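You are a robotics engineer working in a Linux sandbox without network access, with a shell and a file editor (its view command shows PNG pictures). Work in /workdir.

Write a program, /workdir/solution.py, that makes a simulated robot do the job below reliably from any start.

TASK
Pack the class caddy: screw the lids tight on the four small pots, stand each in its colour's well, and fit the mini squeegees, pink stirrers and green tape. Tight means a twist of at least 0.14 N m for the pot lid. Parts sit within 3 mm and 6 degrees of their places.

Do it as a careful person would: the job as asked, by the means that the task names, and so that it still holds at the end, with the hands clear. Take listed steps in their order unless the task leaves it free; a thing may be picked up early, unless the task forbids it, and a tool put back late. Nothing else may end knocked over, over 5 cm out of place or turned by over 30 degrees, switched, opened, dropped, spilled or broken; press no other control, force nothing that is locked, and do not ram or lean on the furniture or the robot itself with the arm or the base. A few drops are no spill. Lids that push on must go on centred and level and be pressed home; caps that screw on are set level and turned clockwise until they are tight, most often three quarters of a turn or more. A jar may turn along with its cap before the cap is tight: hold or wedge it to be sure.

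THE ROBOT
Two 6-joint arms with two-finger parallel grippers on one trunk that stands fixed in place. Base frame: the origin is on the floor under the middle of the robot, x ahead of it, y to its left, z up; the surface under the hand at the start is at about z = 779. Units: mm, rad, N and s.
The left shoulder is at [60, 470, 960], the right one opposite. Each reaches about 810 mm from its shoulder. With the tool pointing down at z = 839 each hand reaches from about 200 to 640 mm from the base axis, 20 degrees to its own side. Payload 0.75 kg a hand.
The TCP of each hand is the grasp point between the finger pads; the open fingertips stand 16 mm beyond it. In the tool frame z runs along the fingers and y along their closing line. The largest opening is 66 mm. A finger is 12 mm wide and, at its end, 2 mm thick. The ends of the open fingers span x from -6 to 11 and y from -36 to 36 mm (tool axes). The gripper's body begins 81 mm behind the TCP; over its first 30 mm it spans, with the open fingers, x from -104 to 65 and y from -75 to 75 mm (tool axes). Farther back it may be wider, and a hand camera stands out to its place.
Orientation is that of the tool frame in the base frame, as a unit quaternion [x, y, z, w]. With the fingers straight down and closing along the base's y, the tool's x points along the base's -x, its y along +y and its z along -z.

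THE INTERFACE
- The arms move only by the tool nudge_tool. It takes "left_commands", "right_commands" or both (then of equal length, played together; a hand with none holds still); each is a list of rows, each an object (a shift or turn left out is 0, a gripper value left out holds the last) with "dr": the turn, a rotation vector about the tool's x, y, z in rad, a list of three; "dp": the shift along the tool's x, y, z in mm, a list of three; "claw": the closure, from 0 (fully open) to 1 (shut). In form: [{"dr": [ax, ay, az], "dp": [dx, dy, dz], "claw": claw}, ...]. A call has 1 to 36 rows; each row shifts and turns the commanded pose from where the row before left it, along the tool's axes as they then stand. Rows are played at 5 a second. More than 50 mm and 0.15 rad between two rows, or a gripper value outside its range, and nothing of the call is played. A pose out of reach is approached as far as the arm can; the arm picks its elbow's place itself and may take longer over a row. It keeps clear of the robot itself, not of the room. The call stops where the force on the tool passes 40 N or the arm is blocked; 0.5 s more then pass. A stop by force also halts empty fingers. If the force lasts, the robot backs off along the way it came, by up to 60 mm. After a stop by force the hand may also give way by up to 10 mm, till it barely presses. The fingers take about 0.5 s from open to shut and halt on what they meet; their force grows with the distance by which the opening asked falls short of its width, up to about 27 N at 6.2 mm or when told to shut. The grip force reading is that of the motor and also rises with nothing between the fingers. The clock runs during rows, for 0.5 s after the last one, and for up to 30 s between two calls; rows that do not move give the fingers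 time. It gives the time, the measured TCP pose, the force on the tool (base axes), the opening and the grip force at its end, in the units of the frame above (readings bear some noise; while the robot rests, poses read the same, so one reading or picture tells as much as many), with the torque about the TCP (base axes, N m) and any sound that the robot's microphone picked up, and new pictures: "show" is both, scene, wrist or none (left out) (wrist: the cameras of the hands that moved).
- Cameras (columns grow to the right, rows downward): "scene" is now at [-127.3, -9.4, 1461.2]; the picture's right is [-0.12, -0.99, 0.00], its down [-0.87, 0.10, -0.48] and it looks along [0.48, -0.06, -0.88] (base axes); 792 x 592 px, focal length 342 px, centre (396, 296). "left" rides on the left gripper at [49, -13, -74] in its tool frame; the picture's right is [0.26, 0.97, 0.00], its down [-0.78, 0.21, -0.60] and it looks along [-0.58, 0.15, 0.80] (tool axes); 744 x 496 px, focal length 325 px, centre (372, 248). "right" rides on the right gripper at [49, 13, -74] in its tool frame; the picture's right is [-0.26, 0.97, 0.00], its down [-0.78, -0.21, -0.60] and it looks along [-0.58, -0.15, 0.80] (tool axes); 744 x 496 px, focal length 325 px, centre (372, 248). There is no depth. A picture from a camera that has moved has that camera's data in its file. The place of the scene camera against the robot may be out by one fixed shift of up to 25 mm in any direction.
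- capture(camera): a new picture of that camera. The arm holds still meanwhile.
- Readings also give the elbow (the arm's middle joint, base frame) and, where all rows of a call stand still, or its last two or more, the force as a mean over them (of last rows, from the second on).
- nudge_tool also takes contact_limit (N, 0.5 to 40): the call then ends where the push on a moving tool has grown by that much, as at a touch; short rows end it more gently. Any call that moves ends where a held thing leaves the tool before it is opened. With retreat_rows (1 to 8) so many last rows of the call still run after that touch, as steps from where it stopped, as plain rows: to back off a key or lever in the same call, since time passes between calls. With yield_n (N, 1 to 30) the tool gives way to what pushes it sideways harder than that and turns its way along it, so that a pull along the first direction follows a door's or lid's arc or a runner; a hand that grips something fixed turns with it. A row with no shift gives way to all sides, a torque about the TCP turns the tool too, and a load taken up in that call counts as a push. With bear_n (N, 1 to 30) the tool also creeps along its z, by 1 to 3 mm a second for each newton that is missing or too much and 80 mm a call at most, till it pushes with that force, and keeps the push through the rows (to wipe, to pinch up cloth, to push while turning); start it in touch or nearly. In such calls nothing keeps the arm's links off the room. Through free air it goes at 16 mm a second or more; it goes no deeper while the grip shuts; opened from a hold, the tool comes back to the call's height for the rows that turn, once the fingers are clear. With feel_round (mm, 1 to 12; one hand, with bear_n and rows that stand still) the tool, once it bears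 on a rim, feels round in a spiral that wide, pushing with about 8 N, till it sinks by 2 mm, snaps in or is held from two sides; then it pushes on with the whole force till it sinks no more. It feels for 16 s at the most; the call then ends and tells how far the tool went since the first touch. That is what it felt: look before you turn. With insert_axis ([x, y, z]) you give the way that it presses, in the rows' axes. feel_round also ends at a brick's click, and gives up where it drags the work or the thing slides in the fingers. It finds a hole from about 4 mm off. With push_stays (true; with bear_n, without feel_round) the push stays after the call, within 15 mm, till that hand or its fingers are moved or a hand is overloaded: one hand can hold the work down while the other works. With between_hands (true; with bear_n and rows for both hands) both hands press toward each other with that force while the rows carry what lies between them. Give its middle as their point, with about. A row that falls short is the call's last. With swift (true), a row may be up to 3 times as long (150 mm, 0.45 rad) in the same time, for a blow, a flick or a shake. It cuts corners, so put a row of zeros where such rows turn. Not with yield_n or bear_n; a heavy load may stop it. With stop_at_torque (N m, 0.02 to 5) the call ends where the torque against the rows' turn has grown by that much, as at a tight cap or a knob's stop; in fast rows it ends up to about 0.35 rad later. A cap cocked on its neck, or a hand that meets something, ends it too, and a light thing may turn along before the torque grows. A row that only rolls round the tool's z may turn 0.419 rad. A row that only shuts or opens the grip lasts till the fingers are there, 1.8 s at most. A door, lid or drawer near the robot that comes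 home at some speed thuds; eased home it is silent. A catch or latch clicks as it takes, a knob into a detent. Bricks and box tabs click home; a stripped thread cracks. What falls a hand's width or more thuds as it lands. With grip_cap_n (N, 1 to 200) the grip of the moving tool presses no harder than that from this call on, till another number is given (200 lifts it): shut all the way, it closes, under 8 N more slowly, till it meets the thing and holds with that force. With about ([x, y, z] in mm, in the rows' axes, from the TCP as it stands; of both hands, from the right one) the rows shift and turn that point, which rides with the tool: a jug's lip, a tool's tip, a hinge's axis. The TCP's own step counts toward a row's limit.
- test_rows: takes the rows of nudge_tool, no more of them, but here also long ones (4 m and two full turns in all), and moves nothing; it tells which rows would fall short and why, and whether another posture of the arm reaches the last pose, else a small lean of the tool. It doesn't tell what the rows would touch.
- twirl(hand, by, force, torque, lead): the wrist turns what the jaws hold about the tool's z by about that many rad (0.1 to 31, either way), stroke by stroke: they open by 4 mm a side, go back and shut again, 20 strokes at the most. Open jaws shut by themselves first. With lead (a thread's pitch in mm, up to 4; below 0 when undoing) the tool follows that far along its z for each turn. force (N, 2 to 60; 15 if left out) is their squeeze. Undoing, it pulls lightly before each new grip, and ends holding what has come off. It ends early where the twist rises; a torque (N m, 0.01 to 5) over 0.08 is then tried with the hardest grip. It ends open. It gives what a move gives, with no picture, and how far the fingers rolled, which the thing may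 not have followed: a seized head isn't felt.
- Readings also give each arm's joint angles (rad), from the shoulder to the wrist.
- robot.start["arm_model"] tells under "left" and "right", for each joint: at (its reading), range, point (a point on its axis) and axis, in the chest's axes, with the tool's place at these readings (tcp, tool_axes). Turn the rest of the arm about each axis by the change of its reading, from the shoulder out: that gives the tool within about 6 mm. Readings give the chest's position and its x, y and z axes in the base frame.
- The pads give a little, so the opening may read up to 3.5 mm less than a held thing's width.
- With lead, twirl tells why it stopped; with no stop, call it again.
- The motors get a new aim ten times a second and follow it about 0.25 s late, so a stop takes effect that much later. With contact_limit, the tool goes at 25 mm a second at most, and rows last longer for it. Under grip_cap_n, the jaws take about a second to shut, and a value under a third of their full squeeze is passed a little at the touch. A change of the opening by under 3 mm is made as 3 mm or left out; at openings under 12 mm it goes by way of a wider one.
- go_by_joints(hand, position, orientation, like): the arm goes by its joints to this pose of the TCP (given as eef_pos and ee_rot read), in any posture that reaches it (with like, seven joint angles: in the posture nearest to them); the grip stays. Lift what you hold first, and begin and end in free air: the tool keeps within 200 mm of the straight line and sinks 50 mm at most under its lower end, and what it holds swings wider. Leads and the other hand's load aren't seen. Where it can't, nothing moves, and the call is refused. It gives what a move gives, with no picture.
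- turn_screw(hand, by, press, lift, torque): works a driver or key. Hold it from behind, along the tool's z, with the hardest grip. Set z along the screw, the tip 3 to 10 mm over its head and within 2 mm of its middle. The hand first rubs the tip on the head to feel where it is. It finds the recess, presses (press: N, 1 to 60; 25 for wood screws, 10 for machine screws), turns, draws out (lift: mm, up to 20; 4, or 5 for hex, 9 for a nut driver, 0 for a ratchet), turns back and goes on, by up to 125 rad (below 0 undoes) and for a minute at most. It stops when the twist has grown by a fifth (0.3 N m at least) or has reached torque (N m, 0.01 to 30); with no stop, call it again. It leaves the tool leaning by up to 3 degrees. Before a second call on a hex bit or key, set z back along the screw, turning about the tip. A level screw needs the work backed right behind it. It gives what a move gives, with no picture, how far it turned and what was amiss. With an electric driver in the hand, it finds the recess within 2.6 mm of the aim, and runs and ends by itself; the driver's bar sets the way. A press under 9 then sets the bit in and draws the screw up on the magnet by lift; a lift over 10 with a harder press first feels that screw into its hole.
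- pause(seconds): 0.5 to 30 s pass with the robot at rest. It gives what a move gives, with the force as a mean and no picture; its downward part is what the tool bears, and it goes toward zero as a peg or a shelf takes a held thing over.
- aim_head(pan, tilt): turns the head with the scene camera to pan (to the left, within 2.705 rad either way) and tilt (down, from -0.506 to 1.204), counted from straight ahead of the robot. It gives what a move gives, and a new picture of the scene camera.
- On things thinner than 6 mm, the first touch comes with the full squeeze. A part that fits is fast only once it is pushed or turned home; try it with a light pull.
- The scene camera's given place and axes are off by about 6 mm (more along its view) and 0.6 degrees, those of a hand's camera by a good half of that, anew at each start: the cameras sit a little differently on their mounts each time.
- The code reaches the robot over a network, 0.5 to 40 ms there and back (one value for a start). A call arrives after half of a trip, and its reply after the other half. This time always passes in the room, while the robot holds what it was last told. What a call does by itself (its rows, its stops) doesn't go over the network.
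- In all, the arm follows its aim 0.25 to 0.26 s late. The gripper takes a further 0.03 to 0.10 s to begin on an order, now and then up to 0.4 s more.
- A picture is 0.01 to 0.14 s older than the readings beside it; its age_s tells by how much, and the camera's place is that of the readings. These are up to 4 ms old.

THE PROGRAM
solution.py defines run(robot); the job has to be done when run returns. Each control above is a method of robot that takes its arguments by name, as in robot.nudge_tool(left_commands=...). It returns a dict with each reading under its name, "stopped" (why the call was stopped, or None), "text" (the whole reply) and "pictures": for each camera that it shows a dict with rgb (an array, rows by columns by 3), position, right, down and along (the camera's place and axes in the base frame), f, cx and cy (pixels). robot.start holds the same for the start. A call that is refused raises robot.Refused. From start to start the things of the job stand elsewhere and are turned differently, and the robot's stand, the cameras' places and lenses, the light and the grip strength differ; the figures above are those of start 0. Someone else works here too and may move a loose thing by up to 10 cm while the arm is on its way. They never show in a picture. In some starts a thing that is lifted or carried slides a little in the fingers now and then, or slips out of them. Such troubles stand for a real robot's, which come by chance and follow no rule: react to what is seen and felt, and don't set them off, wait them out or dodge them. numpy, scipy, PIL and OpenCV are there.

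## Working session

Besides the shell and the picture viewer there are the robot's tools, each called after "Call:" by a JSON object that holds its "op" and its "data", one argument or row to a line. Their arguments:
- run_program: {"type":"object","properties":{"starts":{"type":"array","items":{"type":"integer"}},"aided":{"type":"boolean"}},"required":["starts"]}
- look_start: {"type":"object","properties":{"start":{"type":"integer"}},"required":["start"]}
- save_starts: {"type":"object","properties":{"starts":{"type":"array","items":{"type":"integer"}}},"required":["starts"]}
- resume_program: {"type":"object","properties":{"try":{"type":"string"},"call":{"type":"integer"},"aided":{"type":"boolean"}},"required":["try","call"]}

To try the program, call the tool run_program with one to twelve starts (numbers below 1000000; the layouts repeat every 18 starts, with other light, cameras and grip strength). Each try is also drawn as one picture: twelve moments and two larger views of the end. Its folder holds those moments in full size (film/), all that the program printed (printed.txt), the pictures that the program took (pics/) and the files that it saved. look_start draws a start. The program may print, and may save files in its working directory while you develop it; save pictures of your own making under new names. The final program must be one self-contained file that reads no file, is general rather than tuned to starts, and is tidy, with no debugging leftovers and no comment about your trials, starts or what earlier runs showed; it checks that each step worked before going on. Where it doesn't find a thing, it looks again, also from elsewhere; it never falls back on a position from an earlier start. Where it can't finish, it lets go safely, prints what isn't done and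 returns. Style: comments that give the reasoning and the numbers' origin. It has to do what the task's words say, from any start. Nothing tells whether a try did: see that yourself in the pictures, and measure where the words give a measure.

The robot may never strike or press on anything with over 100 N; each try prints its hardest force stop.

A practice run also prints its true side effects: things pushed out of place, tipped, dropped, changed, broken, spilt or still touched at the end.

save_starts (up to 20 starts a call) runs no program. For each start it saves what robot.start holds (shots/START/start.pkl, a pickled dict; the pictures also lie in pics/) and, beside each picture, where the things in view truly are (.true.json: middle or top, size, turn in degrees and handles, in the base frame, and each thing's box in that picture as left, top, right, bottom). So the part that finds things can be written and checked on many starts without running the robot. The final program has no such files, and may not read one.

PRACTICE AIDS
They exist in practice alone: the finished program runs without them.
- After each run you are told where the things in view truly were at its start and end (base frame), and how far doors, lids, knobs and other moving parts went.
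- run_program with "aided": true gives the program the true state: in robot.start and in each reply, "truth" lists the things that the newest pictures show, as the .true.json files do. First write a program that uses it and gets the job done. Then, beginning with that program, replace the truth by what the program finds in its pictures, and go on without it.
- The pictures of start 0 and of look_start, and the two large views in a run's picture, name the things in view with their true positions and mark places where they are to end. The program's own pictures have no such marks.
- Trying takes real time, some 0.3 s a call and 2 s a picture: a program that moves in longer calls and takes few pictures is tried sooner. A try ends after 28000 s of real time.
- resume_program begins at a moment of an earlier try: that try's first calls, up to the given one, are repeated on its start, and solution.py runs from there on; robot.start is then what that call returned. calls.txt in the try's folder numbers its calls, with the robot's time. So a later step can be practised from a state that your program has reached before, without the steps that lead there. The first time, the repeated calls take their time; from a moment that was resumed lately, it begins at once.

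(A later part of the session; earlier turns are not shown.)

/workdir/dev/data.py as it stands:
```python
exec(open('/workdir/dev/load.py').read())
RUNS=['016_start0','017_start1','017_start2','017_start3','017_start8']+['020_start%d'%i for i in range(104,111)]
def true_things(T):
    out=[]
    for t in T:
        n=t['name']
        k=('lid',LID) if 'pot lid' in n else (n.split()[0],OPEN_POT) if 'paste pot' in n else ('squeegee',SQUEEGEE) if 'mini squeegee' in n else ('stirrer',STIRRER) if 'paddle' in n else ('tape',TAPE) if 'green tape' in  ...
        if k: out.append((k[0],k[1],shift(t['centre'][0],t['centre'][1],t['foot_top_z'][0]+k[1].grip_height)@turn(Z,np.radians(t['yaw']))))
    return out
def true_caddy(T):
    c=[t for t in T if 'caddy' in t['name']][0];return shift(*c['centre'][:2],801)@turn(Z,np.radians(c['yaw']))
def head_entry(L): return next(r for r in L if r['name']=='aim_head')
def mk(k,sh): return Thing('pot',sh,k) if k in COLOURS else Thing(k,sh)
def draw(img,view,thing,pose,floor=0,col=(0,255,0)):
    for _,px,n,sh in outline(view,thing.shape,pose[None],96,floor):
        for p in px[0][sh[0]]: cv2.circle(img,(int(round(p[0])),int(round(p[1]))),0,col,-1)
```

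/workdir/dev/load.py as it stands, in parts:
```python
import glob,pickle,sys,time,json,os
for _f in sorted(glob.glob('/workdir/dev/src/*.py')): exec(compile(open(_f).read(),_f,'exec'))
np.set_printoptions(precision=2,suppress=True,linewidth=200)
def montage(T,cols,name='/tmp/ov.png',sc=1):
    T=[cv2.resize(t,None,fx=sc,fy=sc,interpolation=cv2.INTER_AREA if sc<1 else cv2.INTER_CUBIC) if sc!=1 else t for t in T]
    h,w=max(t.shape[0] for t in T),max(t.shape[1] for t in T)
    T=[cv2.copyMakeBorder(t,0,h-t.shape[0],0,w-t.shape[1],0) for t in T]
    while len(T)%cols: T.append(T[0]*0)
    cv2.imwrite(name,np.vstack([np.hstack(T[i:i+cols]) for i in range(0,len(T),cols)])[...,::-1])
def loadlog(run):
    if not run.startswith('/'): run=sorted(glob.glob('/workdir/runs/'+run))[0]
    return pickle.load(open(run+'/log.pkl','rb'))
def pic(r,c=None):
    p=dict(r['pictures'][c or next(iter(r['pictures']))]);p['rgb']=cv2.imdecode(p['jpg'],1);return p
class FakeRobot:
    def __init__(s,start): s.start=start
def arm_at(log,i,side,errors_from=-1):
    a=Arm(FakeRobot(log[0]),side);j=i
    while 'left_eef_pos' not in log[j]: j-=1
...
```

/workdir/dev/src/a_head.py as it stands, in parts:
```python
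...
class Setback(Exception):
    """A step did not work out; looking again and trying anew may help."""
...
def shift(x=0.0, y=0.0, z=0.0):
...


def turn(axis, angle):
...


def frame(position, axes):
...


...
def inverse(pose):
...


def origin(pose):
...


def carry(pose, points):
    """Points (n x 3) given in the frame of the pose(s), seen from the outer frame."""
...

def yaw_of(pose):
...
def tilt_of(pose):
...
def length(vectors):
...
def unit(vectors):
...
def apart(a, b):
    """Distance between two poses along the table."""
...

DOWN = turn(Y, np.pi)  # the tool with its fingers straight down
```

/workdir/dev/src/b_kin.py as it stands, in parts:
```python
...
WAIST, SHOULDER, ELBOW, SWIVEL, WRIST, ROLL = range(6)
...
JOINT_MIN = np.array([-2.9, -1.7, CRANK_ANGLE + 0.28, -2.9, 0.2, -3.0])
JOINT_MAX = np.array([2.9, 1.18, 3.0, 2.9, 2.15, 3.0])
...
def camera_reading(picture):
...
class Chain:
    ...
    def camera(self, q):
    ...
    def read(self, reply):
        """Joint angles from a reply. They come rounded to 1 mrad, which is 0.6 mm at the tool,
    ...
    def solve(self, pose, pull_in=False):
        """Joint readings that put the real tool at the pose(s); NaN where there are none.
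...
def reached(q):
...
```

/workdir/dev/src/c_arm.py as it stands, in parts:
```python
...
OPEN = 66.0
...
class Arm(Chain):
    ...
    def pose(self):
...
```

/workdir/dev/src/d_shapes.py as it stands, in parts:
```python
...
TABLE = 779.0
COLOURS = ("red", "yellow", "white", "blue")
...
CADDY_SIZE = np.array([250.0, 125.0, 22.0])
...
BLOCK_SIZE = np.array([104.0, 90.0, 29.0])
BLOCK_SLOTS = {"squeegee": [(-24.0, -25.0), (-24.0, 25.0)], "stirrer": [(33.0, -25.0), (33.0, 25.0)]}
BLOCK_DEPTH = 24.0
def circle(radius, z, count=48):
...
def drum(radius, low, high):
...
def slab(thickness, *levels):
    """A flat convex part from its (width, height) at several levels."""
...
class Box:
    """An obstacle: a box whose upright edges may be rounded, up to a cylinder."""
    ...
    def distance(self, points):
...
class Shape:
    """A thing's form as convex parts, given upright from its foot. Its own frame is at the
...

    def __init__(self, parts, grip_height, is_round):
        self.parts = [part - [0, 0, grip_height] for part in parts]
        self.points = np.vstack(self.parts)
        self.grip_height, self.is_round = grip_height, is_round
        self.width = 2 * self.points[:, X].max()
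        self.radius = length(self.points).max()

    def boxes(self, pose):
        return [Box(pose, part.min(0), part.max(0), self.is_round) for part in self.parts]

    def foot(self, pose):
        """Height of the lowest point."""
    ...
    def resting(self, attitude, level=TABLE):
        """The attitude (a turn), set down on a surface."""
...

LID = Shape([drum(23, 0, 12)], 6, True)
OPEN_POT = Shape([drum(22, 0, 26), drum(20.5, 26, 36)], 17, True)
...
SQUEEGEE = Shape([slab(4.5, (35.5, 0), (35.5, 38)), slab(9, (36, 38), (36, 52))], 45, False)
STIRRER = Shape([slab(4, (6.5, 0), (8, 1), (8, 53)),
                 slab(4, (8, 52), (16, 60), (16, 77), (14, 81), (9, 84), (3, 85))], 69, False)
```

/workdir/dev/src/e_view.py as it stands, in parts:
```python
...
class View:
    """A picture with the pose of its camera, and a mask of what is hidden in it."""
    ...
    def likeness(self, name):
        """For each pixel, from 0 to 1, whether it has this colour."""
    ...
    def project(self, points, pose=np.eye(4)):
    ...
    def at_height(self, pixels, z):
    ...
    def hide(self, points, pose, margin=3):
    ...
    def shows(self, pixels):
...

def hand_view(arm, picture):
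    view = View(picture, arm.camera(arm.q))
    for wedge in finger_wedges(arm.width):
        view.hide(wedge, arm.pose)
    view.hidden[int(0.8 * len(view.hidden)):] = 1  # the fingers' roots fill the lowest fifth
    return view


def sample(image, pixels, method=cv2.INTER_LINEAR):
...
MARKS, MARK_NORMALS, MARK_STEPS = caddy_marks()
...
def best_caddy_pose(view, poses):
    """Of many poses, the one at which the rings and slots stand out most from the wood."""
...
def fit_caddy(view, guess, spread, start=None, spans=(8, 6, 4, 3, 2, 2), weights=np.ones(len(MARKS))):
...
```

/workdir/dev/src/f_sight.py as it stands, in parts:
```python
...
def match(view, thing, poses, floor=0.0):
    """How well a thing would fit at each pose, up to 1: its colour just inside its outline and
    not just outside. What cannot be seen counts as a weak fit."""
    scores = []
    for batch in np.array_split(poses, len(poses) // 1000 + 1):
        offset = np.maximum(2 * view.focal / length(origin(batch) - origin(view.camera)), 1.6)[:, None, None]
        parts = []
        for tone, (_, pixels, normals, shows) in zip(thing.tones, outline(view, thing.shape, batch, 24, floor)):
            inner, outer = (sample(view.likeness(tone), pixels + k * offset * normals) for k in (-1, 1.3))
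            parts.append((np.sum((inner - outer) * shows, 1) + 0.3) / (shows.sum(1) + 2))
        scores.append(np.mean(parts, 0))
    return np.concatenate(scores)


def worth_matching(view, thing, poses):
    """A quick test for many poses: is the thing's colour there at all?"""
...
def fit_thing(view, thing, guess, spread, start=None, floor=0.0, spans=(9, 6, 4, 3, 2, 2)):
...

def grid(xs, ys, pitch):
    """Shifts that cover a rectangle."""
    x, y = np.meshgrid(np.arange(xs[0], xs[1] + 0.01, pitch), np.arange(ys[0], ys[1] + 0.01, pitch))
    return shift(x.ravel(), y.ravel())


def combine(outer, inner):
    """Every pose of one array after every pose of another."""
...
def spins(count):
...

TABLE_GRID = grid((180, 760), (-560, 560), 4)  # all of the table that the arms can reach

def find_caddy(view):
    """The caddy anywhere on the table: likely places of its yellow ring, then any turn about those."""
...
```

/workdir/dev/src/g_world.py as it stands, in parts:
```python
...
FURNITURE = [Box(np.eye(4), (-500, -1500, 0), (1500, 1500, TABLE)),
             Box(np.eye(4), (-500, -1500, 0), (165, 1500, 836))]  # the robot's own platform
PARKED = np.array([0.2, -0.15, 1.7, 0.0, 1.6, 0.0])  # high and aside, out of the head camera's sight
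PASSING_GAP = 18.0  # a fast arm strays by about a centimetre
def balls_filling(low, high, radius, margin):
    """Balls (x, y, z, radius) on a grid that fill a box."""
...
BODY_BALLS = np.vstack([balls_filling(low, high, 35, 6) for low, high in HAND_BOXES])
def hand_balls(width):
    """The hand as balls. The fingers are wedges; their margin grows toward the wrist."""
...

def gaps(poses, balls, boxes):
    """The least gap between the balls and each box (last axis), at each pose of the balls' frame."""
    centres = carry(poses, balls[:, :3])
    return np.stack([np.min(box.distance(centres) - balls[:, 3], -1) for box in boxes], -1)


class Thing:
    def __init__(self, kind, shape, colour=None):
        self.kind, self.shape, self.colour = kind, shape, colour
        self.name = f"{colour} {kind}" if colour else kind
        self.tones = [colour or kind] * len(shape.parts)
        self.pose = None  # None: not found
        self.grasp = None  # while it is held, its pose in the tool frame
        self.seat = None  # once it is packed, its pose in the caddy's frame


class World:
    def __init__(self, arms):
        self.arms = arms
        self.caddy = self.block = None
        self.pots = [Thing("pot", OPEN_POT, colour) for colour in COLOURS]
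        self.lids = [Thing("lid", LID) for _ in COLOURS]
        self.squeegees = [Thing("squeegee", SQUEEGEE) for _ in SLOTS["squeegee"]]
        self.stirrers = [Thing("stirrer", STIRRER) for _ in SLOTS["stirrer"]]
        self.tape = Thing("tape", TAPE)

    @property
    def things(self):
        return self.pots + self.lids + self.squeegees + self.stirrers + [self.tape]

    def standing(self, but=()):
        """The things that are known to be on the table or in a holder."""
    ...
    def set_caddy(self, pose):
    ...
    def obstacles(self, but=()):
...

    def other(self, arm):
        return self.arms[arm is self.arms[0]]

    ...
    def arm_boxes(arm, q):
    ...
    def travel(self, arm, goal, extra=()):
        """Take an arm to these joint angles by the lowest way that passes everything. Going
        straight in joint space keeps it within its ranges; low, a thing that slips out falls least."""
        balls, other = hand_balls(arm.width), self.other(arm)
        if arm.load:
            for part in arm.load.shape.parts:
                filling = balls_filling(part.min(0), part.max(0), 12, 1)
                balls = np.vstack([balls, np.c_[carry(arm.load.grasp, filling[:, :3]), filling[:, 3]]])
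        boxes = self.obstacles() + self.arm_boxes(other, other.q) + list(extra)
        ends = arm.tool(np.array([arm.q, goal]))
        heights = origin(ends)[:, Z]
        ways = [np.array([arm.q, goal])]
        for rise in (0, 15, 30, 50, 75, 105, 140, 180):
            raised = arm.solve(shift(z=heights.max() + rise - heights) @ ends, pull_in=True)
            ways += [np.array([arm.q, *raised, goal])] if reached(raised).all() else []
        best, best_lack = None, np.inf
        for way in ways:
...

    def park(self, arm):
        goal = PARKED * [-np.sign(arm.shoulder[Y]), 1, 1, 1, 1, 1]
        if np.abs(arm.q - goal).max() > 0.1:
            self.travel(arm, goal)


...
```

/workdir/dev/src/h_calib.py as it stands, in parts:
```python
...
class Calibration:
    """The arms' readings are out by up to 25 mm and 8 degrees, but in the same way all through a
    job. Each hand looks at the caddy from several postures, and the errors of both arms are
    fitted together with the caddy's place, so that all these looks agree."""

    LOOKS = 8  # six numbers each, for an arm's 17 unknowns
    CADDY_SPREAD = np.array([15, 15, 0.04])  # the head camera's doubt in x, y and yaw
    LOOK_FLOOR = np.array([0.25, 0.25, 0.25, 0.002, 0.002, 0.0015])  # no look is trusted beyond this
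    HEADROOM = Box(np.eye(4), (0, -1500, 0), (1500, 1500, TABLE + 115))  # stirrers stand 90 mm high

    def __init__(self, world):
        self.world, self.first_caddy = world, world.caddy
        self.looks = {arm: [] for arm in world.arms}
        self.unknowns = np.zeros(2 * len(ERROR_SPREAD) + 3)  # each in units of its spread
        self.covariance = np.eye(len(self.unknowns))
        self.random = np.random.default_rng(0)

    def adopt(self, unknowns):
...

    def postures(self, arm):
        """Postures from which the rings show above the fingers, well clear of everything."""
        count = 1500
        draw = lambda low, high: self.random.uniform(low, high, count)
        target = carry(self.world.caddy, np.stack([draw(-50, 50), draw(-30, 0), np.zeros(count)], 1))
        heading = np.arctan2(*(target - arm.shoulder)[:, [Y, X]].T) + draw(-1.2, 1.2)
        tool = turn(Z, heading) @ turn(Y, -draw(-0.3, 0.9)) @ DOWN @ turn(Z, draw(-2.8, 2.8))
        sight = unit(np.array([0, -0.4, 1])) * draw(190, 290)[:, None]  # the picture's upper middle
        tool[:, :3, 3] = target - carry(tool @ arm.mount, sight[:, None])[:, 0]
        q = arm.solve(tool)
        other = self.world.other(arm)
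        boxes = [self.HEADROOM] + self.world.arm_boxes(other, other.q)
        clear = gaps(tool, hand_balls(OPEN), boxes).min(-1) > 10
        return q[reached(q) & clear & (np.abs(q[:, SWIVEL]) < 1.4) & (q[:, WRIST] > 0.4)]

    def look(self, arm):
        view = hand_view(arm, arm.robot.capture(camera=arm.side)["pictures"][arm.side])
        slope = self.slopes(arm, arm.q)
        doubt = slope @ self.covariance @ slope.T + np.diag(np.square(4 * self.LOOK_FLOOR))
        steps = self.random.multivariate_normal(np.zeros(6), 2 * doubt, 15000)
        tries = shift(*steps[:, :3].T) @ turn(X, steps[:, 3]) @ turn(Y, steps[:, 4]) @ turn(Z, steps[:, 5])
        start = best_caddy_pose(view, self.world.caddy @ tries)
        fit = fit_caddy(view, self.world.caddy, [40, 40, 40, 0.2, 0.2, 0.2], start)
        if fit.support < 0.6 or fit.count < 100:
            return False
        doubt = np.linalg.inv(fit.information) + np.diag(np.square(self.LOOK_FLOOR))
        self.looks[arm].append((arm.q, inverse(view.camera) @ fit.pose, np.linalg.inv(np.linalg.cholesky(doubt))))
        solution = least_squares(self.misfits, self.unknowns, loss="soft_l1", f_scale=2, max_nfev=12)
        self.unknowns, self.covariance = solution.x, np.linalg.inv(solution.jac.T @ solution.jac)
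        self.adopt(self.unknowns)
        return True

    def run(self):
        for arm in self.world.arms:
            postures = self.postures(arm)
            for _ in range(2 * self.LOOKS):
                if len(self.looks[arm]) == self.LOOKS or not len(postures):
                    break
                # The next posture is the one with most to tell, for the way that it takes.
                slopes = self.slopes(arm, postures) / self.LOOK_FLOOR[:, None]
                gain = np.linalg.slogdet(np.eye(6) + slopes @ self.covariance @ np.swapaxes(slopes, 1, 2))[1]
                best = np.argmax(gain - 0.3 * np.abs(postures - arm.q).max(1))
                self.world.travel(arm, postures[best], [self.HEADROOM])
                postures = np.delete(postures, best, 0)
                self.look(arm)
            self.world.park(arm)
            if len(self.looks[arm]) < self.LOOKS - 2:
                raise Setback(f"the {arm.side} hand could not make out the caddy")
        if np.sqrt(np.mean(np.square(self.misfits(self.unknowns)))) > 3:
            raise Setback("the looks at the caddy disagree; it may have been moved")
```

View /tmp/ov.png

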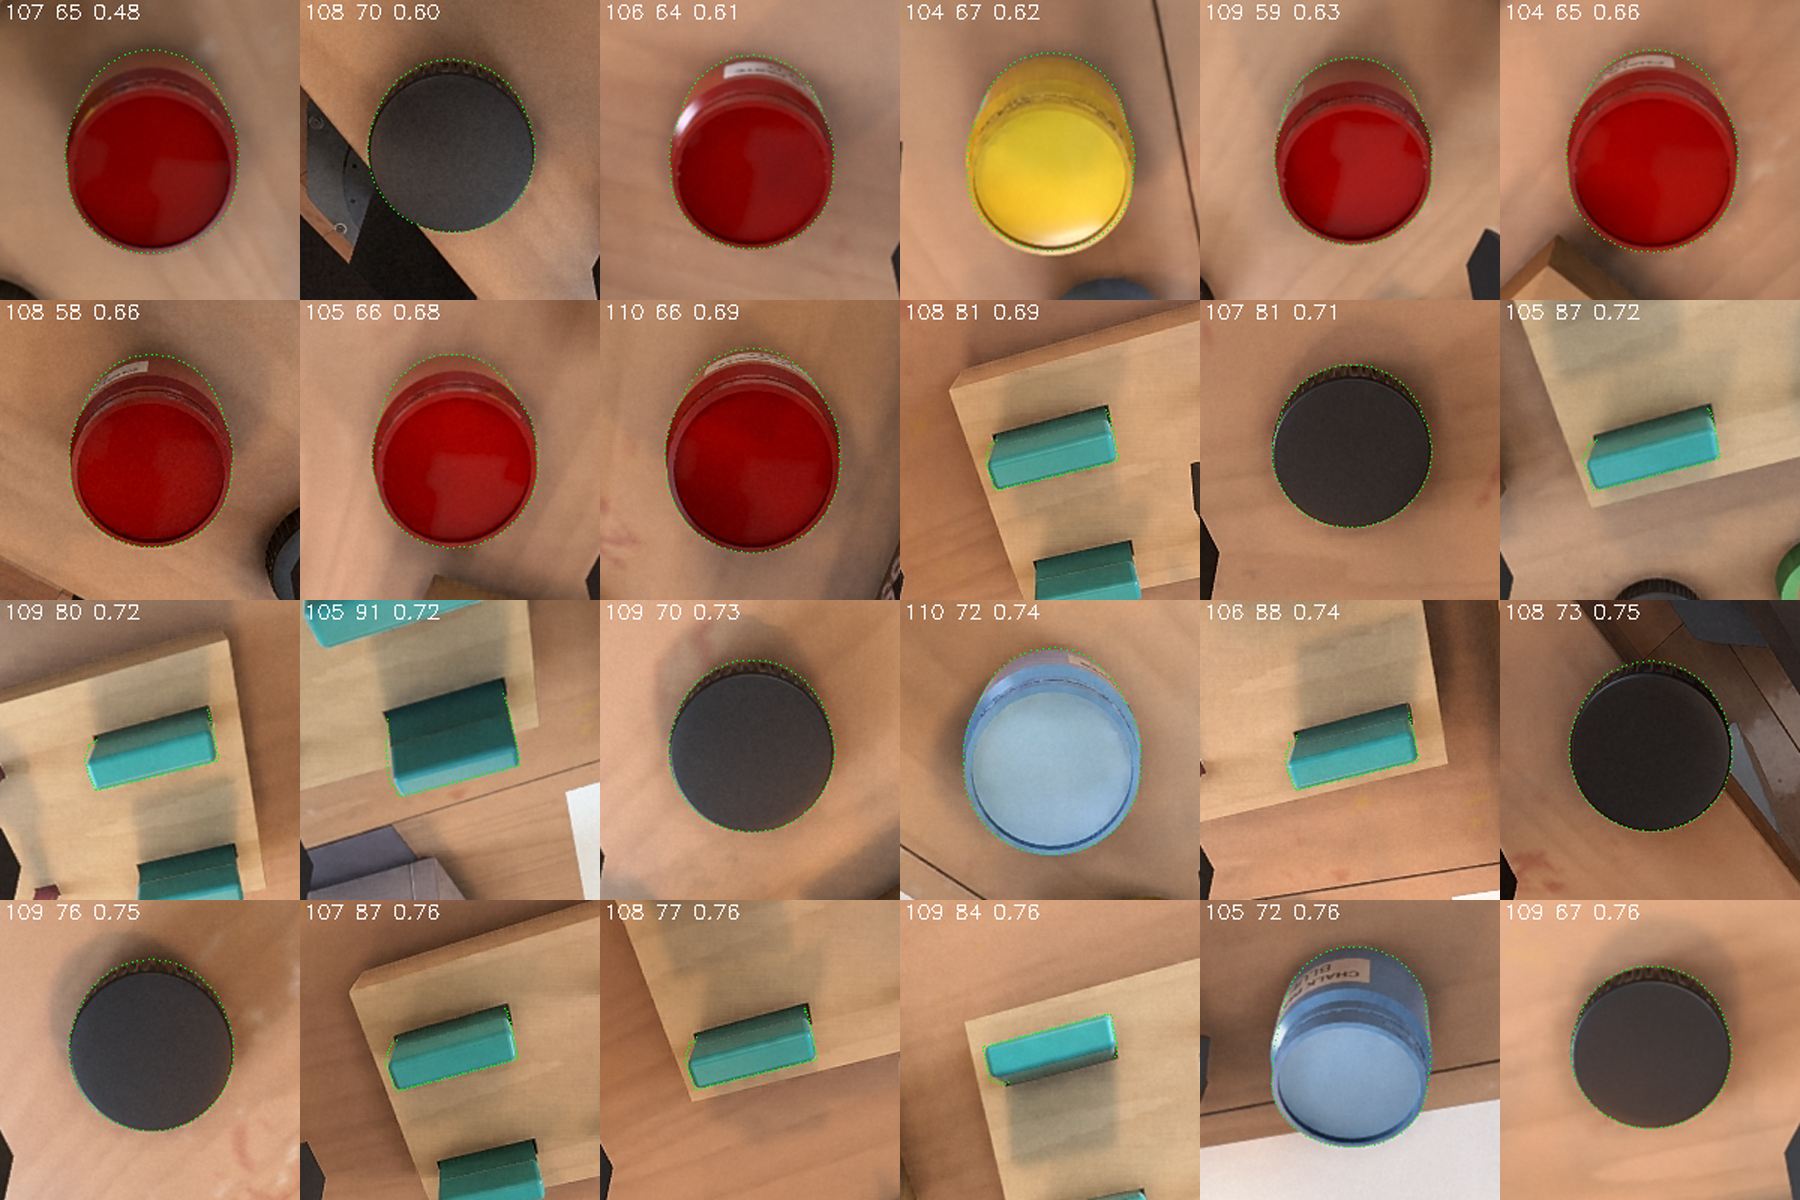

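```bash
cd /workdir; cat > /tmp/c.py <<'E'
exec(open('/workdir/dev/data.py').read())
import collections
V=collections.defaultdict(list)
for run in RUNS[5:]:
    L=loadlog(run);T=true_things(head_entry(L)['truth']);C=true_caddy(head_entry(L)['truth'])
    for i,r in enumerate(L):
        if 'target' not in r: continue
        side=next(iter(r['pictures']));a=arm_at(L,i,side);v=hand_view(a,pic(r));G=r['world']['caddy']@inverse(C)
        k,sh,P=min(T,key=lambda x:apart(x[2],r['target'][2]));v.likeness(k);v.tone=None;V[k].append((v,G@P))
def test(name,ks,sh):
    out=[]
    for k in ks:
        E=[]
        for v,P in V[k]:
            f=fit_thing(v,mk(k,sh),P,[10,10,10,0.005,0.005,0.01],floor=0 if sh.is_round else 809.5);E.append(np.r_[origin(f.pose)[2]-P[2,3],f.support])
        E=np.array(E);out.append('%s dz %.2f+-%.2f sup %.2f'%(k,np.median(E[:,0]),E[:,0].std(),E[:,1].mean()))
    print(name,' | '.join(out))
for r,c in((23,0),(22.7,0),(23,0.7),(22.8,0.7),(22.8,1.2)):
    test('lid %.1f %.1f'%(r,c),['lid'],Shape([np.vstack([drum(r,0,12-c),circle(r-c,12)])],6,True))
for rb,rn,h in((22,20.5,36),(21.7,20.2,36),(22,20,36),(21.5,20.5,36)):
    test('pot %.1f %.1f'%(rb,rn),COLOURS,Shape([drum(rb,0,26),drum(rn,26,h)],17,True))
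for r in(20.5,20.7): test('tape %.1f'%r,['tape'],Shape([drum(r,0,15)],7.5,True))
test('sq',['squeegee'],SQUEEGEE);test('sq',['squeegee'],Shape([slab(4.5,(35.5,0),(35.5,38)),np.vstack([slab(9,(36,38),(36,51)),slab(7,(34,52))])],45,False));test('st',['stirrer'],STIRRER)
E
python3 /tmp/c.py
```

```text
lid 23.0 0.0 lid dz -1.79+-0.33 sup 0.87
lid 22.7 0.0 lid dz -0.12+-0.34 sup 0.87
lid 23.0 0.7 lid dz -0.96+-0.29 sup 0.88
lid 22.8 0.7 lid dz 0.19+-0.30 sup 0.88
lid 22.8 1.2 lid dz 0.73+-0.28 sup 0.89
pot 22.0 20.5 red dz -1.93+-2.63 sup 0.63 | yellow dz -0.82+-1.03 sup 0.91 | white dz -0.45+-0.34 sup 0.88 | blue dz -0.77+-0.27 sup 0.79
pot 21.7 20.2 red dz -0.25+-2.65 sup 0.62 | yellow dz 0.72+-1.05 sup 0.90 | white dz 1.09+-0.35 sup 0.88 | blue dz 0.72+-0.43 sup 0.77
pot 22.0 20.0 red dz -0.54+-2.29 sup 0.62 | yellow dz 0.51+-1.15 sup 0.93 | white dz 0.84+-0.29 sup 0.89 | blue dz 0.59+-0.42 sup 0.82
pot 21.5 20.5 red dz -1.58+-2.49 sup 0.54 | yellow dz 0.08+-0.97 sup 0.74 | white dz 0.47+-0.50 sup 0.72 | blue dz -0.15+-0.67 sup 0.65
tape 20.5 tape dz 0.46+-0.45 sup 0.98
tape 20.7 tape dz -0.78+-0.45 sup 0.98
sq squeegee dz -3.23+-1.04 sup 0.85
sq squeegee dz -1.97+-0.97 sup 0.85
st stirrer dz -2.93+-1.12 sup 0.91
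```

```bash
cd /workdir; python3 - <<'E'
p='/workdir/dev/src/d_shapes.py';s=open(p).read()
s=s.replace('''    def __init__(self, parts, grip_height, is_round):''','''    def __init__(self, parts, grip_height, is_round, lying_tilt=np.pi / 2):''')
s=s.replace('''        self.radius = length(self.points).max()
''','''        self.radius = length(self.points).max()
        self.upright, self.lying = self.resting(np.eye(4)), self.resting(turn(X, lying_tilt))
        self.alike = spins(24 if is_round else 2)  # turns that leave it looking the same
''')
a=s.index('LID = Shape')
s=s[:a]+'''LID = Shape([drum(22.7, 0, 12)], 6, True)
OPEN_POT = Shape([drum(22, 0, 26), drum(20.25, 26, 36)], 17, True)
SHUT_POT = Shape([drum(22, 0, 26), drum(22.7, 27, 39)], 33, True)
TAPE = Shape([drum(20.6, 0, 15)], 7.5, True)
# Lying, a squeegee rests on its blade's end and its thicker handle, 0.06 rad off level.
SQUEEGEE = Shape([slab(4.5, (35.5, 0), (35.5, 38)), slab(8.6, (35.6, 38), (35.6, 52))], 45, False, np.pi / 2 - 0.06)
STIRRER = Shape([slab(4, (6.5, 0), (8, 1), (8, 53)),
                 slab(4, (8, 52), (16, 60), (16, 77), (14, 81), (9, 84), (3, 85))], 69, False)
'''
open(p,'w').write(s)
p='/workdir/dev/src/f_sight.py';s=open(p).read()
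a=s.index('def grid(');b=s.index('TABLE_GRID = ')
helpers=s[a:b];s=s[:a]+s[b:]
s=s.replace('''    not just outside. What cannot be seen counts as a weak fit."""
    scores = []
''','''    not just outside. The worst half of the outline counts again, as the corner of something large
    fits on one half only."""
    halves = np.array([np.roll(np.arange(24) < 12, first) for first in range(24)], float)
    scores = []
''').replace('''            parts.append((np.sum((inner - outer) * shows, 1) + 0.3) / (shows.sum(1) + 2))
''','''            by_half = (((inner - outer) * shows) @ halves + 0.3) / (shows @ halves + 1)  # unseen: a weak fit
            parts.append((by_half.mean(1) + by_half.min(1)) / 2)
''')
open(p,'w').write(s)
p='/workdir/dev/src/a_head.py';s=open(p).read()
s=s.replace('DOWN = turn',helpers+'DOWN = turn');open(p,'w').write(s)
p='/workdir/dev/src/g_world.py';s=open(p).read()
s=s.replace('''        self.seat = None  # once''','''        self.slot = None  # while it stands in the drying block, its pose in the block's frame
        self.seat = None  # once''')
s=s.replace('''        self.tape = Thing("tape", TAPE)
''','''        self.tape = Thing("tape", TAPE)
        for parts in self.squeegees, self.stirrers:
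            for part, slot in zip(parts, BLOCK_SLOTS[parts[0].kind]):
                part.slot = shift(*slot, part.shape.grip_height - BLOCK_DEPTH)
''')
s=s.replace('''        self.caddy = self.block = None
''','''        self.caddy = self.block = None
        self.area = None  # the part of the table that is known to be good for putting things down
''')
s=s.replace('''    def __init__(self, kind, shape, colour=None):''','''    def __init__(self, kind, shape, colour=None):''')
s=s.replace('''

class World:''','''
    def floor(self):
        """The level below which it is hidden in its holder."""
        if self.seat is not None and self.kind != "tape":
            return TABLE + CADDY_SIZE[Z] + 1.5
        return 0.0 if self.slot is None else TABLE + BLOCK_SIZE[Z] + 1.5


class World:''')
s=s.replace('''    def other(self, arm):''','''    def room(self, thing, poses):
        """The gap between a thing at these poses and all else on the table."""
        boxes = self.obstacles(but=[thing])[len(FURNITURE):]
        return gaps(poses, shape_balls(thing.shape), boxes).min(-1)

    def other(self, arm):''')
s=s.replace('''        balls, other = hand_balls(arm.width), self.other(arm)
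        if arm.load:
            for part in arm.load.shape.parts:
                filling = balls_filling(part.min(0), part.max(0), 12, 1)
                balls = np.vstack([balls, np.c_[carry(arm.load.grasp, filling[:, :3]), filling[:, 3]]])
''','''        balls, other = hand_balls(arm.width), self.other(arm)
        if arm.load:
            filling = shape_balls(arm.load.shape)
            balls = np.vstack([balls, np.c_[carry(arm.load.grasp, filling[:, :3]), filling[:, 3]]])
''')
s=s.replace('''def gaps(poses''','''def shape_balls(shape):
    balls = np.vstack([balls_filling(part.min(0), part.max(0), 8, 1) for part in shape.parts])
    if shape.is_round:  # draw the corners in
        out = length(balls[:, :2])
        balls[:, :2] *= np.minimum((shape.width / 2 + 1 - balls[:, 3]) / np.maximum(out, 1), 1)[:, None]
    return balls


def gaps(poses''')
# shared viewpoints
p2='/workdir/dev/src/h_calib.py';c=open(p2).read()
a=c.index('    def postures(self');b=c.index('    def look(self')
c=c[:a]+c[b:]
c=c.replace('''    HEADROOM = Box(np.eye(4), (0, -1500, 0), (1500, 1500, TABLE + 115))  # stirrers stand 90 mm high
''','').replace('[self.HEADROOM]','[HEADROOM]')
c=c.replace('''            postures = self.postures(arm)
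''','''            postures = self.world.viewpoints(arm, origin(self.world.caddy @ shift(y=-15)), 50, (190, 290))
''')
open(p2,'w').write(c)
s=s.replace('PARKED = np','HEADROOM = Box(np.eye(4), (0, -1500, 0), (1500, 1500, TABLE + 115))  # stirrers stand 90 mm high\nPARKED = np')
s=s.replace('''    def park(self, arm):''','''    def viewpoints(self, arm, point, scatter, distances, count=1500):
        """Postures, well above everything, from which a point shows over the fingers."""
        random = np.random.default_rng(0)
        draw = lambda low, high: random.uniform(low, high, count)
        target = point + scatter * np.stack([draw(-0.4, 0.4), draw(-1, 1), np.zeros(count)], 1)
        heading = np.arctan2(*(target - arm.shoulder)[:, [Y, X]].T) + draw(-1.2, 1.2)
        tool = turn(Z, heading) @ turn(Y, -draw(-0.3, 0.9)) @ DOWN @ turn(Z, draw(-2.8, 2.8))
        sight = unit(np.array([0, -0.4, 1])) * draw(*distances)[:, None]  # the picture's upper middle
        tool[:, :3, 3] = target - carry(tool @ arm.mount, sight[:, None])[:, 0]
        q, other = arm.solve(tool), self.other(arm)
        clear = gaps(tool, hand_balls(OPEN), [HEADROOM] + self.arm_boxes(other, other.q)).min(-1) > 10
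        return q[reached(q) & clear & (np.abs(q[:, SWIVEL]) < 1.4) & (q[:, WRIST] > 0.4)]

    def park(self, arm):''')
open(p,'w').write(s)
E
cat > dev/src/i_survey.py <<'E'


# ---------------------------------------------------------------------------------------------
# Surveying the table
# ---------------------------------------------------------------------------------------------

class Survey:
    """Keeps the world's picture of the table up to date, to within a few mm."""

    HEAD_AIMS = [(0.0, 0.95), (0.3, 0.85), (-0.3, 0.85)]  # pan and tilt
    CADDY_SPREAD = [20, 20, 15, 0.012, 0.012, 0.05]  # the head camera's error, as the task gives it
    FOUND, STILL_THERE = 0.26, 0.12  # matches; bare table gives about 0

    def __init__(self, robot, world):
        self.robot, self.world = robot, world
        self.head_aim, self.head_error = self.HEAD_AIMS[0], np.eye(4)
        self.false_leads = []  # (kind, pose) that a close look did not bear out

    def head_view(self):
        for arm in self.world.arms:
            self.world.park(arm)
        picture = self.robot.aim_head(pan=self.head_aim[0], tilt=self.head_aim[1])["pictures"]["scene"]
        return View(picture, self.head_error @ camera_reading(picture))

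    def begin(self):
        """Find the caddy, calibrate the arms on it, and bring the head camera into line with them."""
        self.head_error = np.eye(4)
        for self.head_aim in self.HEAD_AIMS:
            view = self.head_view()
            fit = fit_caddy(view, find_caddy(view), self.CADDY_SPREAD, spans=(3, 2, 2, 2))
            if fit.support > 0.6:
                break
        else:
            raise Setback("the caddy is not in sight")
        middle = view.at_height(view.project(np.zeros((1, 3)), fit.pose), TABLE + CADDY_SIZE[Z])[0]
        self.world.set_caddy(shift(*middle) @ turn(Z, yaw_of(fit.pose)))
        Calibration(self.world).run()
        fit = fit_caddy(self.head_view(), fit.pose, self.CADDY_SPREAD, spans=(3, 2, 2, 2))
        if fit.support < 0.6:
            raise Setback("the caddy was moved during the calibration")
        self.head_error = self.world.caddy @ inverse(fit.pose)

    def update(self):
        """Look over the table with the head. What it misses, the hands look for from above."""
        world, view = self.world, self.head_view()
        self.check_caddy(view)
        loose = [thing for thing in world.things if thing.seat is None and thing.grasp is None]
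        lost = [thing for thing in loose if not self.still_there(view, thing)]
        racked = [thing for thing in loose if thing.slot is not None]
        if racked and all(thing in lost for thing in racked) and self.find_block(view, racked):
            lost = [thing for thing in lost if thing not in racked]
        near = {thing: world.caddy if thing.pose is None else thing.pose for thing in lost}
        for thing in lost:
            thing.pose = None
        for view in itertools.chain([view], self.hand_views()):
            for thing in lost:
                if thing.pose is None:
                    self.locate(view, thing, near[thing])
            if all(thing.pose is not None for thing in lost):
                break
        if world.area is None:
            world.area = Delaunay(np.vstack([carry(thing.pose, circle(22, 0))[:, :2] for thing in world.standing()]
                                            + [carry(world.caddy, MARKS)[:, :2]]))

    def hand_views(self):
        for arm in self.world.arms:
            side = np.sign(arm.shoulder[Y])
            for x, y in (-130, 40), (-110, 230), (70, 210):  # round the caddy, on the arm's side
                point = np.r_[origin(self.world.caddy)[:2] + [x, side * y], TABLE]
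                postures = self.world.viewpoints(arm, point, 20, (260, 340))
                if len(postures):
                    steepest = np.argmin(apart(arm.camera(postures), shift(*point)))
                    self.world.travel(arm, postures[steepest], [HEADROOM])
                    yield hand_view(arm)
            self.world.park(arm)

    def check_caddy(self, view):
        world = self.world
        for thing in world.standing():
            view.hide(thing.shape.points, thing.pose, 1)
        spread = [20, 20, 0.5, 0.003, 0.003, 0.1]
        fit = fit_caddy(view, world.caddy, spread, spans=(2, 2, 2))
        if fit.support < 0.6:
            view.hidden[:] = 0
            poses = world.caddy @ combine(grid((-120, 120), (-120, 120), 4), turn(Z, np.linspace(-0.3, 0.3, 13)))
            moved = fit_caddy(view, best_caddy_pose(view, poses), spread, spans=(3, 2, 2, 2))
            fit = max(fit, moved, key=lambda each: each.count)
        if np.abs(carry(fit.pose, MARKS) - carry(world.caddy, MARKS)).max() > 4:
            world.set_caddy(fit.pose)
        view.hidden[:] = 0

    def still_there(self, view, thing):
        if thing.pose is None:
            return False
        poses = grid((-20, 20), (-20, 20), 4) @ thing.pose
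        scores, near = match(view, thing, poses, thing.floor()), apart(poses, thing.pose) < 9
        return scores[near].max() > max(self.STILL_THERE, 0.7 * scores.max())

    def find_block(self, view, racked):
        """The block is wood on wood, so it is found by the parts that stand in it."""
        top, first = TABLE + BLOCK_SIZE[Z], racked[0]
        places = TABLE_GRID @ shift(z=top + first.slot[Z, 3])
        places = places[sample(view.likeness(first.kind), view.project(np.zeros((1, 3)), places))[:, 0] > 0.3]
        poses = combine(places, spins(72)) @ inverse(first.slot)
        for thing in racked:
            poses = poses[worth_matching(view, thing, poses @ thing.slot)] if len(poses) else poses
        if not len(poses):
            return False
        scores = np.mean([match(view, thing, poses @ thing.slot, top + 1.5) for thing in racked], 0)
        if self.world.block is not None:  # one or two parts say little about its turn
            scores -= 0.1 * np.abs(yaw_of(inverse(self.world.block) @ poses))
        if scores.max() < self.FOUND:
            return False
        self.world.block = poses[np.argmax(scores)]
        for thing in racked:
            thing.pose = self.world.block @ thing.slot
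        return True

    def locate(self, view, thing, near):
        """Search the whole table for a thing, standing or lying."""
        shape, candidates = thing.shape, []
        if thing.slot is not None and self.world.block is None:
            self.find_block(view, [part for part in self.world.things if part.slot is not None])
            return
        attitudes = [shape.upright] * shape.is_round + list(spins(24) @ shape.lying) * (shape is not LID)
        for attitude in attitudes:
            poses = TABLE_GRID @ attitude
            candidates.append(poses[worth_matching(view, thing, poses)])
        poses = np.concatenate(candidates)
        if not len(poses):
            return
        poses = poses[self.world.room(thing, poses) > -8]
        for kind, lead in self.false_leads:
            poses = poses[(apart(poses, lead) > 20) | (kind != thing.name)]
        if not len(poses):
            return
        # Among equal matches, the nearer place and the upright attitude are the likelier.
        scores = match(view, thing, poses)
        best = np.argmax(scores - apart(poses, near) / 4000 - 0.1 * (tilt_of(poses) > 1))
        if scores[best] > self.FOUND:
            thing.pose, thing.slot = poses[best], None
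E
cat > dev/src/j_plan.py <<'E'


# ---------------------------------------------------------------------------------------------
# Planning grips
# ---------------------------------------------------------------------------------------------
# Many a thing is out of reach of the arm that can get to its place, or can be gripped there only
# in another way than where it stands. It is then put down on the way and gripped anew.

PAD = shift(0.5, 0, 9)  # where a thing is held: 7 mm from the fingertips, in the middle of the pads
UPRIGHT = frame(np.zeros(3), [[0, 1, 0], [1, 0, 0], [0, 0, -1]])  # a thing hanging straight in the fingers
GRASPS = PAD @ turn(Y, np.radians(np.arange(-67.5, 68, 7.5))) @ UPRIGHT
TIP_GAP = 1.5  # the fingertips keep this far off the surface
LOOK_BACK, LIFT = 48.0, 34.0  # room needed back along the fingers, for a look, and straight up
RELAY_COST = 8.0  # costs count roughly as so many per cent of risk
TIP_BALLS = hand_balls(40)[hand_balls(40)[:, Z] > 8]


def lean_of(grasp):
    """How far a held thing's foot points from the fingers' line toward the camera's side."""
    return np.arctan2(-grasp[..., X, Z], -grasp[..., Z, Z])


def opening_for(thing):
    return min(thing.shape.width + 20, OPEN)


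def clear_of(tool, level):
    """The tool pose(s), raised where the fingertips would touch a surface."""
    lowest = np.min(carry(tool, TIP_BALLS[:, :3])[..., Z] - TIP_BALLS[:, 3], -1)
    return shift(z=np.maximum(level + TIP_GAP - lowest, 0)) @ tool


def shortfall(value, enough):
    """A cost that rises from 0, where there is enough of something, to 6 where there is none."""
    return np.where(value > 0, 6 * np.square(np.maximum(1 - value / enough, 0)), np.inf)


def strain(arm, tools):
    """The cost of a posture near the joints' limits, the worst over the first axis."""
    q = arm.solve(tools)
    margins = np.minimum(q - JOINT_MIN, JOINT_MAX - q)
    cost = shortfall(margins - 0.03, 0.25).sum(-1).max(0) + np.square(q[0, ..., SWIVEL] / 1.5)
    return np.where(np.abs(q - q[0]).max((0, -1)) < 0.9, cost, np.inf)  # no flip of the wrist


def crowding(tools, width, boxes):
    """The cost of coming close to things, the worst over the first axis. The body is farther
    from the camera's sight than the fingers are, so it gets more room."""
    boxes = [box for box in boxes if box.distance(origin(tools)).min() < 240]
    fingers = gaps(tools, hand_balls(width)[len(BODY_BALLS):], boxes).min(0)
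    body = gaps(tools, BODY_BALLS, boxes).min(0)
    enough = np.array([TIP_GAP if box is FURNITURE[0] else 9 for box in boxes])
    return (shortfall(fingers, enough) + shortfall(body - 2, 14)).sum(-1)


def comings_and_goings(tool):
    return np.stack([tool, tool @ shift(z=-LOOK_BACK), shift(z=LIFT) @ tool, tool @ shift(z=-LOOK_BACK / 2)])


def free_places(world, thing):
    """Where a thing can be put down, with a cost for standing close to others."""
    shape = thing.shape
    spots = grid((180, 720), (-450, 450), 25 if shape.is_round else 35)
    places = spots @ shape.upright if shape.is_round else combine(spots, spins(12) @ shape.lying)
    corners = carry(places, shape.points[::len(shape.points) // 16])[..., :2]
    places = places[np.all(world.area.find_simplex(corners) >= 0, 1)]
    costs = shortfall(world.room(thing, places) - 6, 50)
    return places[costs < np.inf], costs[costs < np.inf]


class Leg:
    """The first leg of the best way to take a thing to a goal: which arm, and its tool's poses
    at the start and at the end. level is the surface at the goal, and preference(arm, grasp) an
    extra cost of arriving there like that. With rest, a held thing has to be put down first."""

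    START, GOAL = 0, 1

    def __init__(self, world, thing, goal, level, preference, rest=False):
        hands = [(arm, grasp) for arm in world.arms for grasp in GRASPS]
        held = [(arm, thing.grasp) for arm in world.arms if arm.load is thing]
        hands += held
        relays, tolls = free_places(world, thing)
        places = np.concatenate([[thing.pose, goal], relays])
        tolls = np.r_[np.inf, 0, tolls + RELAY_COST]
        levels = np.r_[max(TABLE, thing.shape.foot(thing.pose)), level, np.full(len(relays), TABLE)]

        # Axes of tools and costs: place, hand, turn of the thing about its own axis.
        tools = np.stack([clear_of(places[:, None] @ thing.shape.alike @ inverse(grasp), levels[:, None])
                          for _, grasp in hands], 1)
        tilts = np.pi - tilt_of(tools)
        costs = np.where(tilts < 1.2, np.square(tilts / (0.3 if thing.shape is OPEN_POT else 0.8)), np.inf)
        for i, (arm, grasp) in enumerate(hands):
            open_ = costs[:, i] < np.inf
            costs[:, i][open_] += strain(arm, comings_and_goings(tools[:, i][open_])[:3])
            costs[self.GOAL, i] += preference(arm, grasp)
        if held:
            costs[self.START], costs[self.START, -1] = np.inf, 0
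            costs[self.GOAL, -1] += np.inf if rest else 0

        # Crowding is slow to reckon, so it is added only at places that a best route calls at.
        checked, boxes = {self.START} if held else set(), world.obstacles(but=[thing])
        while True:
            route, hand = self.best_route(costs.min(-1), tolls, thing)
            if checked.issuperset(route):
                break
            for place in set(route) - checked:
                open_ = costs[place] < np.inf
                width = thing.shape.width + 9 if place == self.GOAL else opening_for(thing)
                costs[place][open_] += crowding(comings_and_goings(tools[place][open_]), width, boxes)
                checked.add(place)

        self.arm, self.is_last = hands[hand][0], route[1] == self.GOAL
        q = self.arm.q
        ends = []
        for place in route[len(held):2]:  # of equally good turns, the one that the arm is nearest to
            postures = np.nan_to_num(self.arm.solve(tools[place, hand]))
            spin = np.argmin(costs[place, hand] + 0.3 * np.abs(postures - q).max(-1))
            q = postures[spin]
            ends.append((tools[place, hand, spin], places[place] @ thing.shape.alike[spin]))
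        (self.pick, _), (self.place, self.pose) = ends[0], ends[-1]

    def best_route(self, costs, tolls, thing):
        to_go = np.where(np.arange(len(costs)) == self.GOAL, 0, np.inf)
        for _ in range(4):
            arriving = costs + (tolls + to_go)[:, None]
            leaving = costs + arriving.min(0)
            to_go = leaving.min(1)
            to_go[self.GOAL] = 0
        if to_go[self.START] == np.inf:
            raise Setback(f"no grip takes the {thing.name} to its place")
        route = [self.START]
        while route[-1] != self.GOAL:
            route.append(np.argmin(arriving[:, np.argmin(leaving[route[-1]])]))
        self.cost = to_go[self.START]
        return route, np.argmin(leaving[self.START])
E
python3 - <<'E'
p='/workdir/dev/src/e_view.py';s=open(p).read()
s=s.replace('''def hand_view(arm, picture):
    view = View(picture, arm.camera(arm.q))''','''def hand_view(arm):
    view = View(arm.robot.capture(camera=arm.side)["pictures"][arm.side], arm.camera(arm.q))''')
open(p,'w').write(s)
p='/workdir/dev/src/h_calib.py';s=open(p).read()
s=s.replace('hand_view(arm, arm.robot.capture(camera=arm.side)["pictures"][arm.side])','hand_view(arm)');open(p,'w').write(s)
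p='/workdir/dev/load.py';s=open(p).read()
s+='''
def view_at(log,i,errors_from=-1):
    side=next(iter(log[i]['pictures']));a=arm_at(log,i,side,errors_from);a.robot.capture=lambda camera:{'pictures':{side:pic(log[i])}};return a,hand_view(a)
'''
open(p,'w').write(s)
E
cat > /tmp/d.py <<'E'
exec(open('/workdir/dev/data.py').read())
for run in RUNS:
    L=loadlog(run);r=head_entry(L);T=true_things(r['truth']);t0=time.time()
    p=pic(r,'scene');v=View(p,camera_reading(p));C=true_caddy(r['truth'])
    f=fit_caddy(v,find_caddy(v),Survey.CADDY_SPREAD,spans=(3,2,2,2));v.camera=C@inverse(f.pose)@v.camera
    w=World([]);w.set_caddy(C);S=Survey(None,w);S.head_view=lambda:v;S.update();t1=time.time()
    out=[]
    for th in w.things:
        k=th.tones[0]
        if th.pose is None: out.append(k[:3]+' LOST');continue
        x=min([x for x in T if x[0]==k],key=lambda x:apart(x[2],th.pose))
        out.append('%s %.2f/%.0f%s'%(k[:3],match(v,th,th.pose[None],th.floor())[0],apart(x[2],th.pose),'L' if tilt_of(th.pose)>1 else ''))
    P=[t.pose for t in w.things];S.update()
    print(run[9:],' '.join(out),'blockyaw %.0f'%(57*yaw_of(inverse(x[2]*0+[y for y in T if y[0]=='stirrer'][0][2])@w.block)),'%.1fs %.1fs'%(t1-t0,time.time()-t1),all(a is t.pose for a,t in zip(P,w.things)))
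E
python3 /tmp/d.py
```

```text
0 red 0.62/4 yel 0.67/5L whi 0.61/4 blu 0.64/3 lid 0.89/2 lid 0.78/4 lid 0.79/5 lid 0.41/1 squ 0.33/4 squ 0.31/4 sti 0.61/4 sti 0.52/4 tap 0.84/2 blockyaw -0 39.8s 0.0s True
1 red 0.52/4L yel 0.68/4 whi 0.68/5L blu 0.71/4L lid 0.89/2 lid 0.87/1 lid 0.81/1 lid 0.81/3 squ 0.48/1 squ 0.34/2 sti 0.69/1 sti 0.63/1 tap 0.94/5 blockyaw -1 39.2s 0.0s True
2 red 0.70/2L yel 0.51/4 whi 0.58/4 blu 0.53/2 lid 0.92/3 lid 0.87/1 lid 0.78/1 lid 0.58/1 squ 0.50/1 squ 0.48/1 sti 0.61/1 sti 0.57/1 tap 0.89/3 blockyaw -0 42.0s 0.1s True
3 red 0.66/2L yel 0.72/2 whi 0.63/4 blu 0.63/6 lid 0.92/2 lid 0.87/4 lid 0.73/4 lid 0.70/3 squ 0.42/2 squ 0.34/2 sti 0.79/0 sti 0.73/1 tap 0.92/4 blockyaw -2 39.0s 0.0s True
8 red 0.69/3L yel 0.77/8L whi 0.62/4L blu 0.73/4L lid 0.81/1 lid 0.83/6 lid 0.60/3 lid 0.65/6 squ 0.24/3 squ 0.42/0 sti 0.67/5 sti 0.57/4 tap 0.86/6 blockyaw 4 31.4s 0.1s True
104 red 0.50/1 yel 0.52/2 whi 0.66/3 blu 0.68/4 lid 0.92/2 lid 0.94/1 lid 0.80/3 lid 0.65/2 squ 0.34/4 squ 0.32/3 sti 0.62/5 sti 0.59/4 tap 0.92/4 blockyaw 1 37.8s 0.0s True
105 red 0.46/2 yel 0.70/3 whi 0.62/3 blu 0.60/4 lid 0.94/2 lid 0.80/2 lid 0.79/4 lid 0.77/4 squ 0.42/2 squ 0.30/2 sti 0.75/1 sti 0.67/1 tap 0.95/2 blockyaw -1 36.1s 0.0s True
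106 red 0.51/2 yel 0.72/2 whi 0.58/3 blu 0.58/3 lid 0.94/1 lid 0.94/1 lid 0.89/1 lid 0.87/2 squ 0.47/3 squ 0.36/2 sti 0.77/4 sti 0.83/4 tap 0.93/4 blockyaw 1 40.7s 0.1s True
107 red 0.49/1 yel 0.72/6 whi 0.43/6 blu 0.70/5 lid 0.94/1 lid 0.93/1 lid 0.76/2 lid 0.56/6 squ 0.47/3 squ 0.48/3 sti 0.73/1 sti 0.71/2 tap 0.91/2 blockyaw 3 29.7s 0.0s True
108 red 0.71/3L yel 0.69/5L whi 0.62/4 blu 0.69/7 lid 0.91/2 lid 0.86/4 lid 0.78/2 lid 0.43/1 squ 0.47/4 squ 0.44/4 sti 0.66/4 sti 0.57/4 tap 0.88/2 blockyaw -0 44.4s 0.1s True
109 red 0.41/2 yel 0.67/8 whi 0.71/5L blu 0.72/4L lid 0.92/2 lid 0.79/3 lid 0.73/1 lid 0.70/1 squ 0.40/1 squ 0.22/2 sti 0.75/1 sti 0.64/1 tap 0.90/5 blockyaw -1 40.2s 0.1s True
110 red 0.74/2L yel 0.59/4L whi 0.63/2 blu 0.53/2 lid 0.93/1 lid 0.86/1 lid 0.83/1 lid 0.63/1 squ 0.43/1 squ 0.34/1 sti 0.61/1 sti 0.56/1 tap 0.94/3 blockyaw -0 36.4s 0.1s True
```

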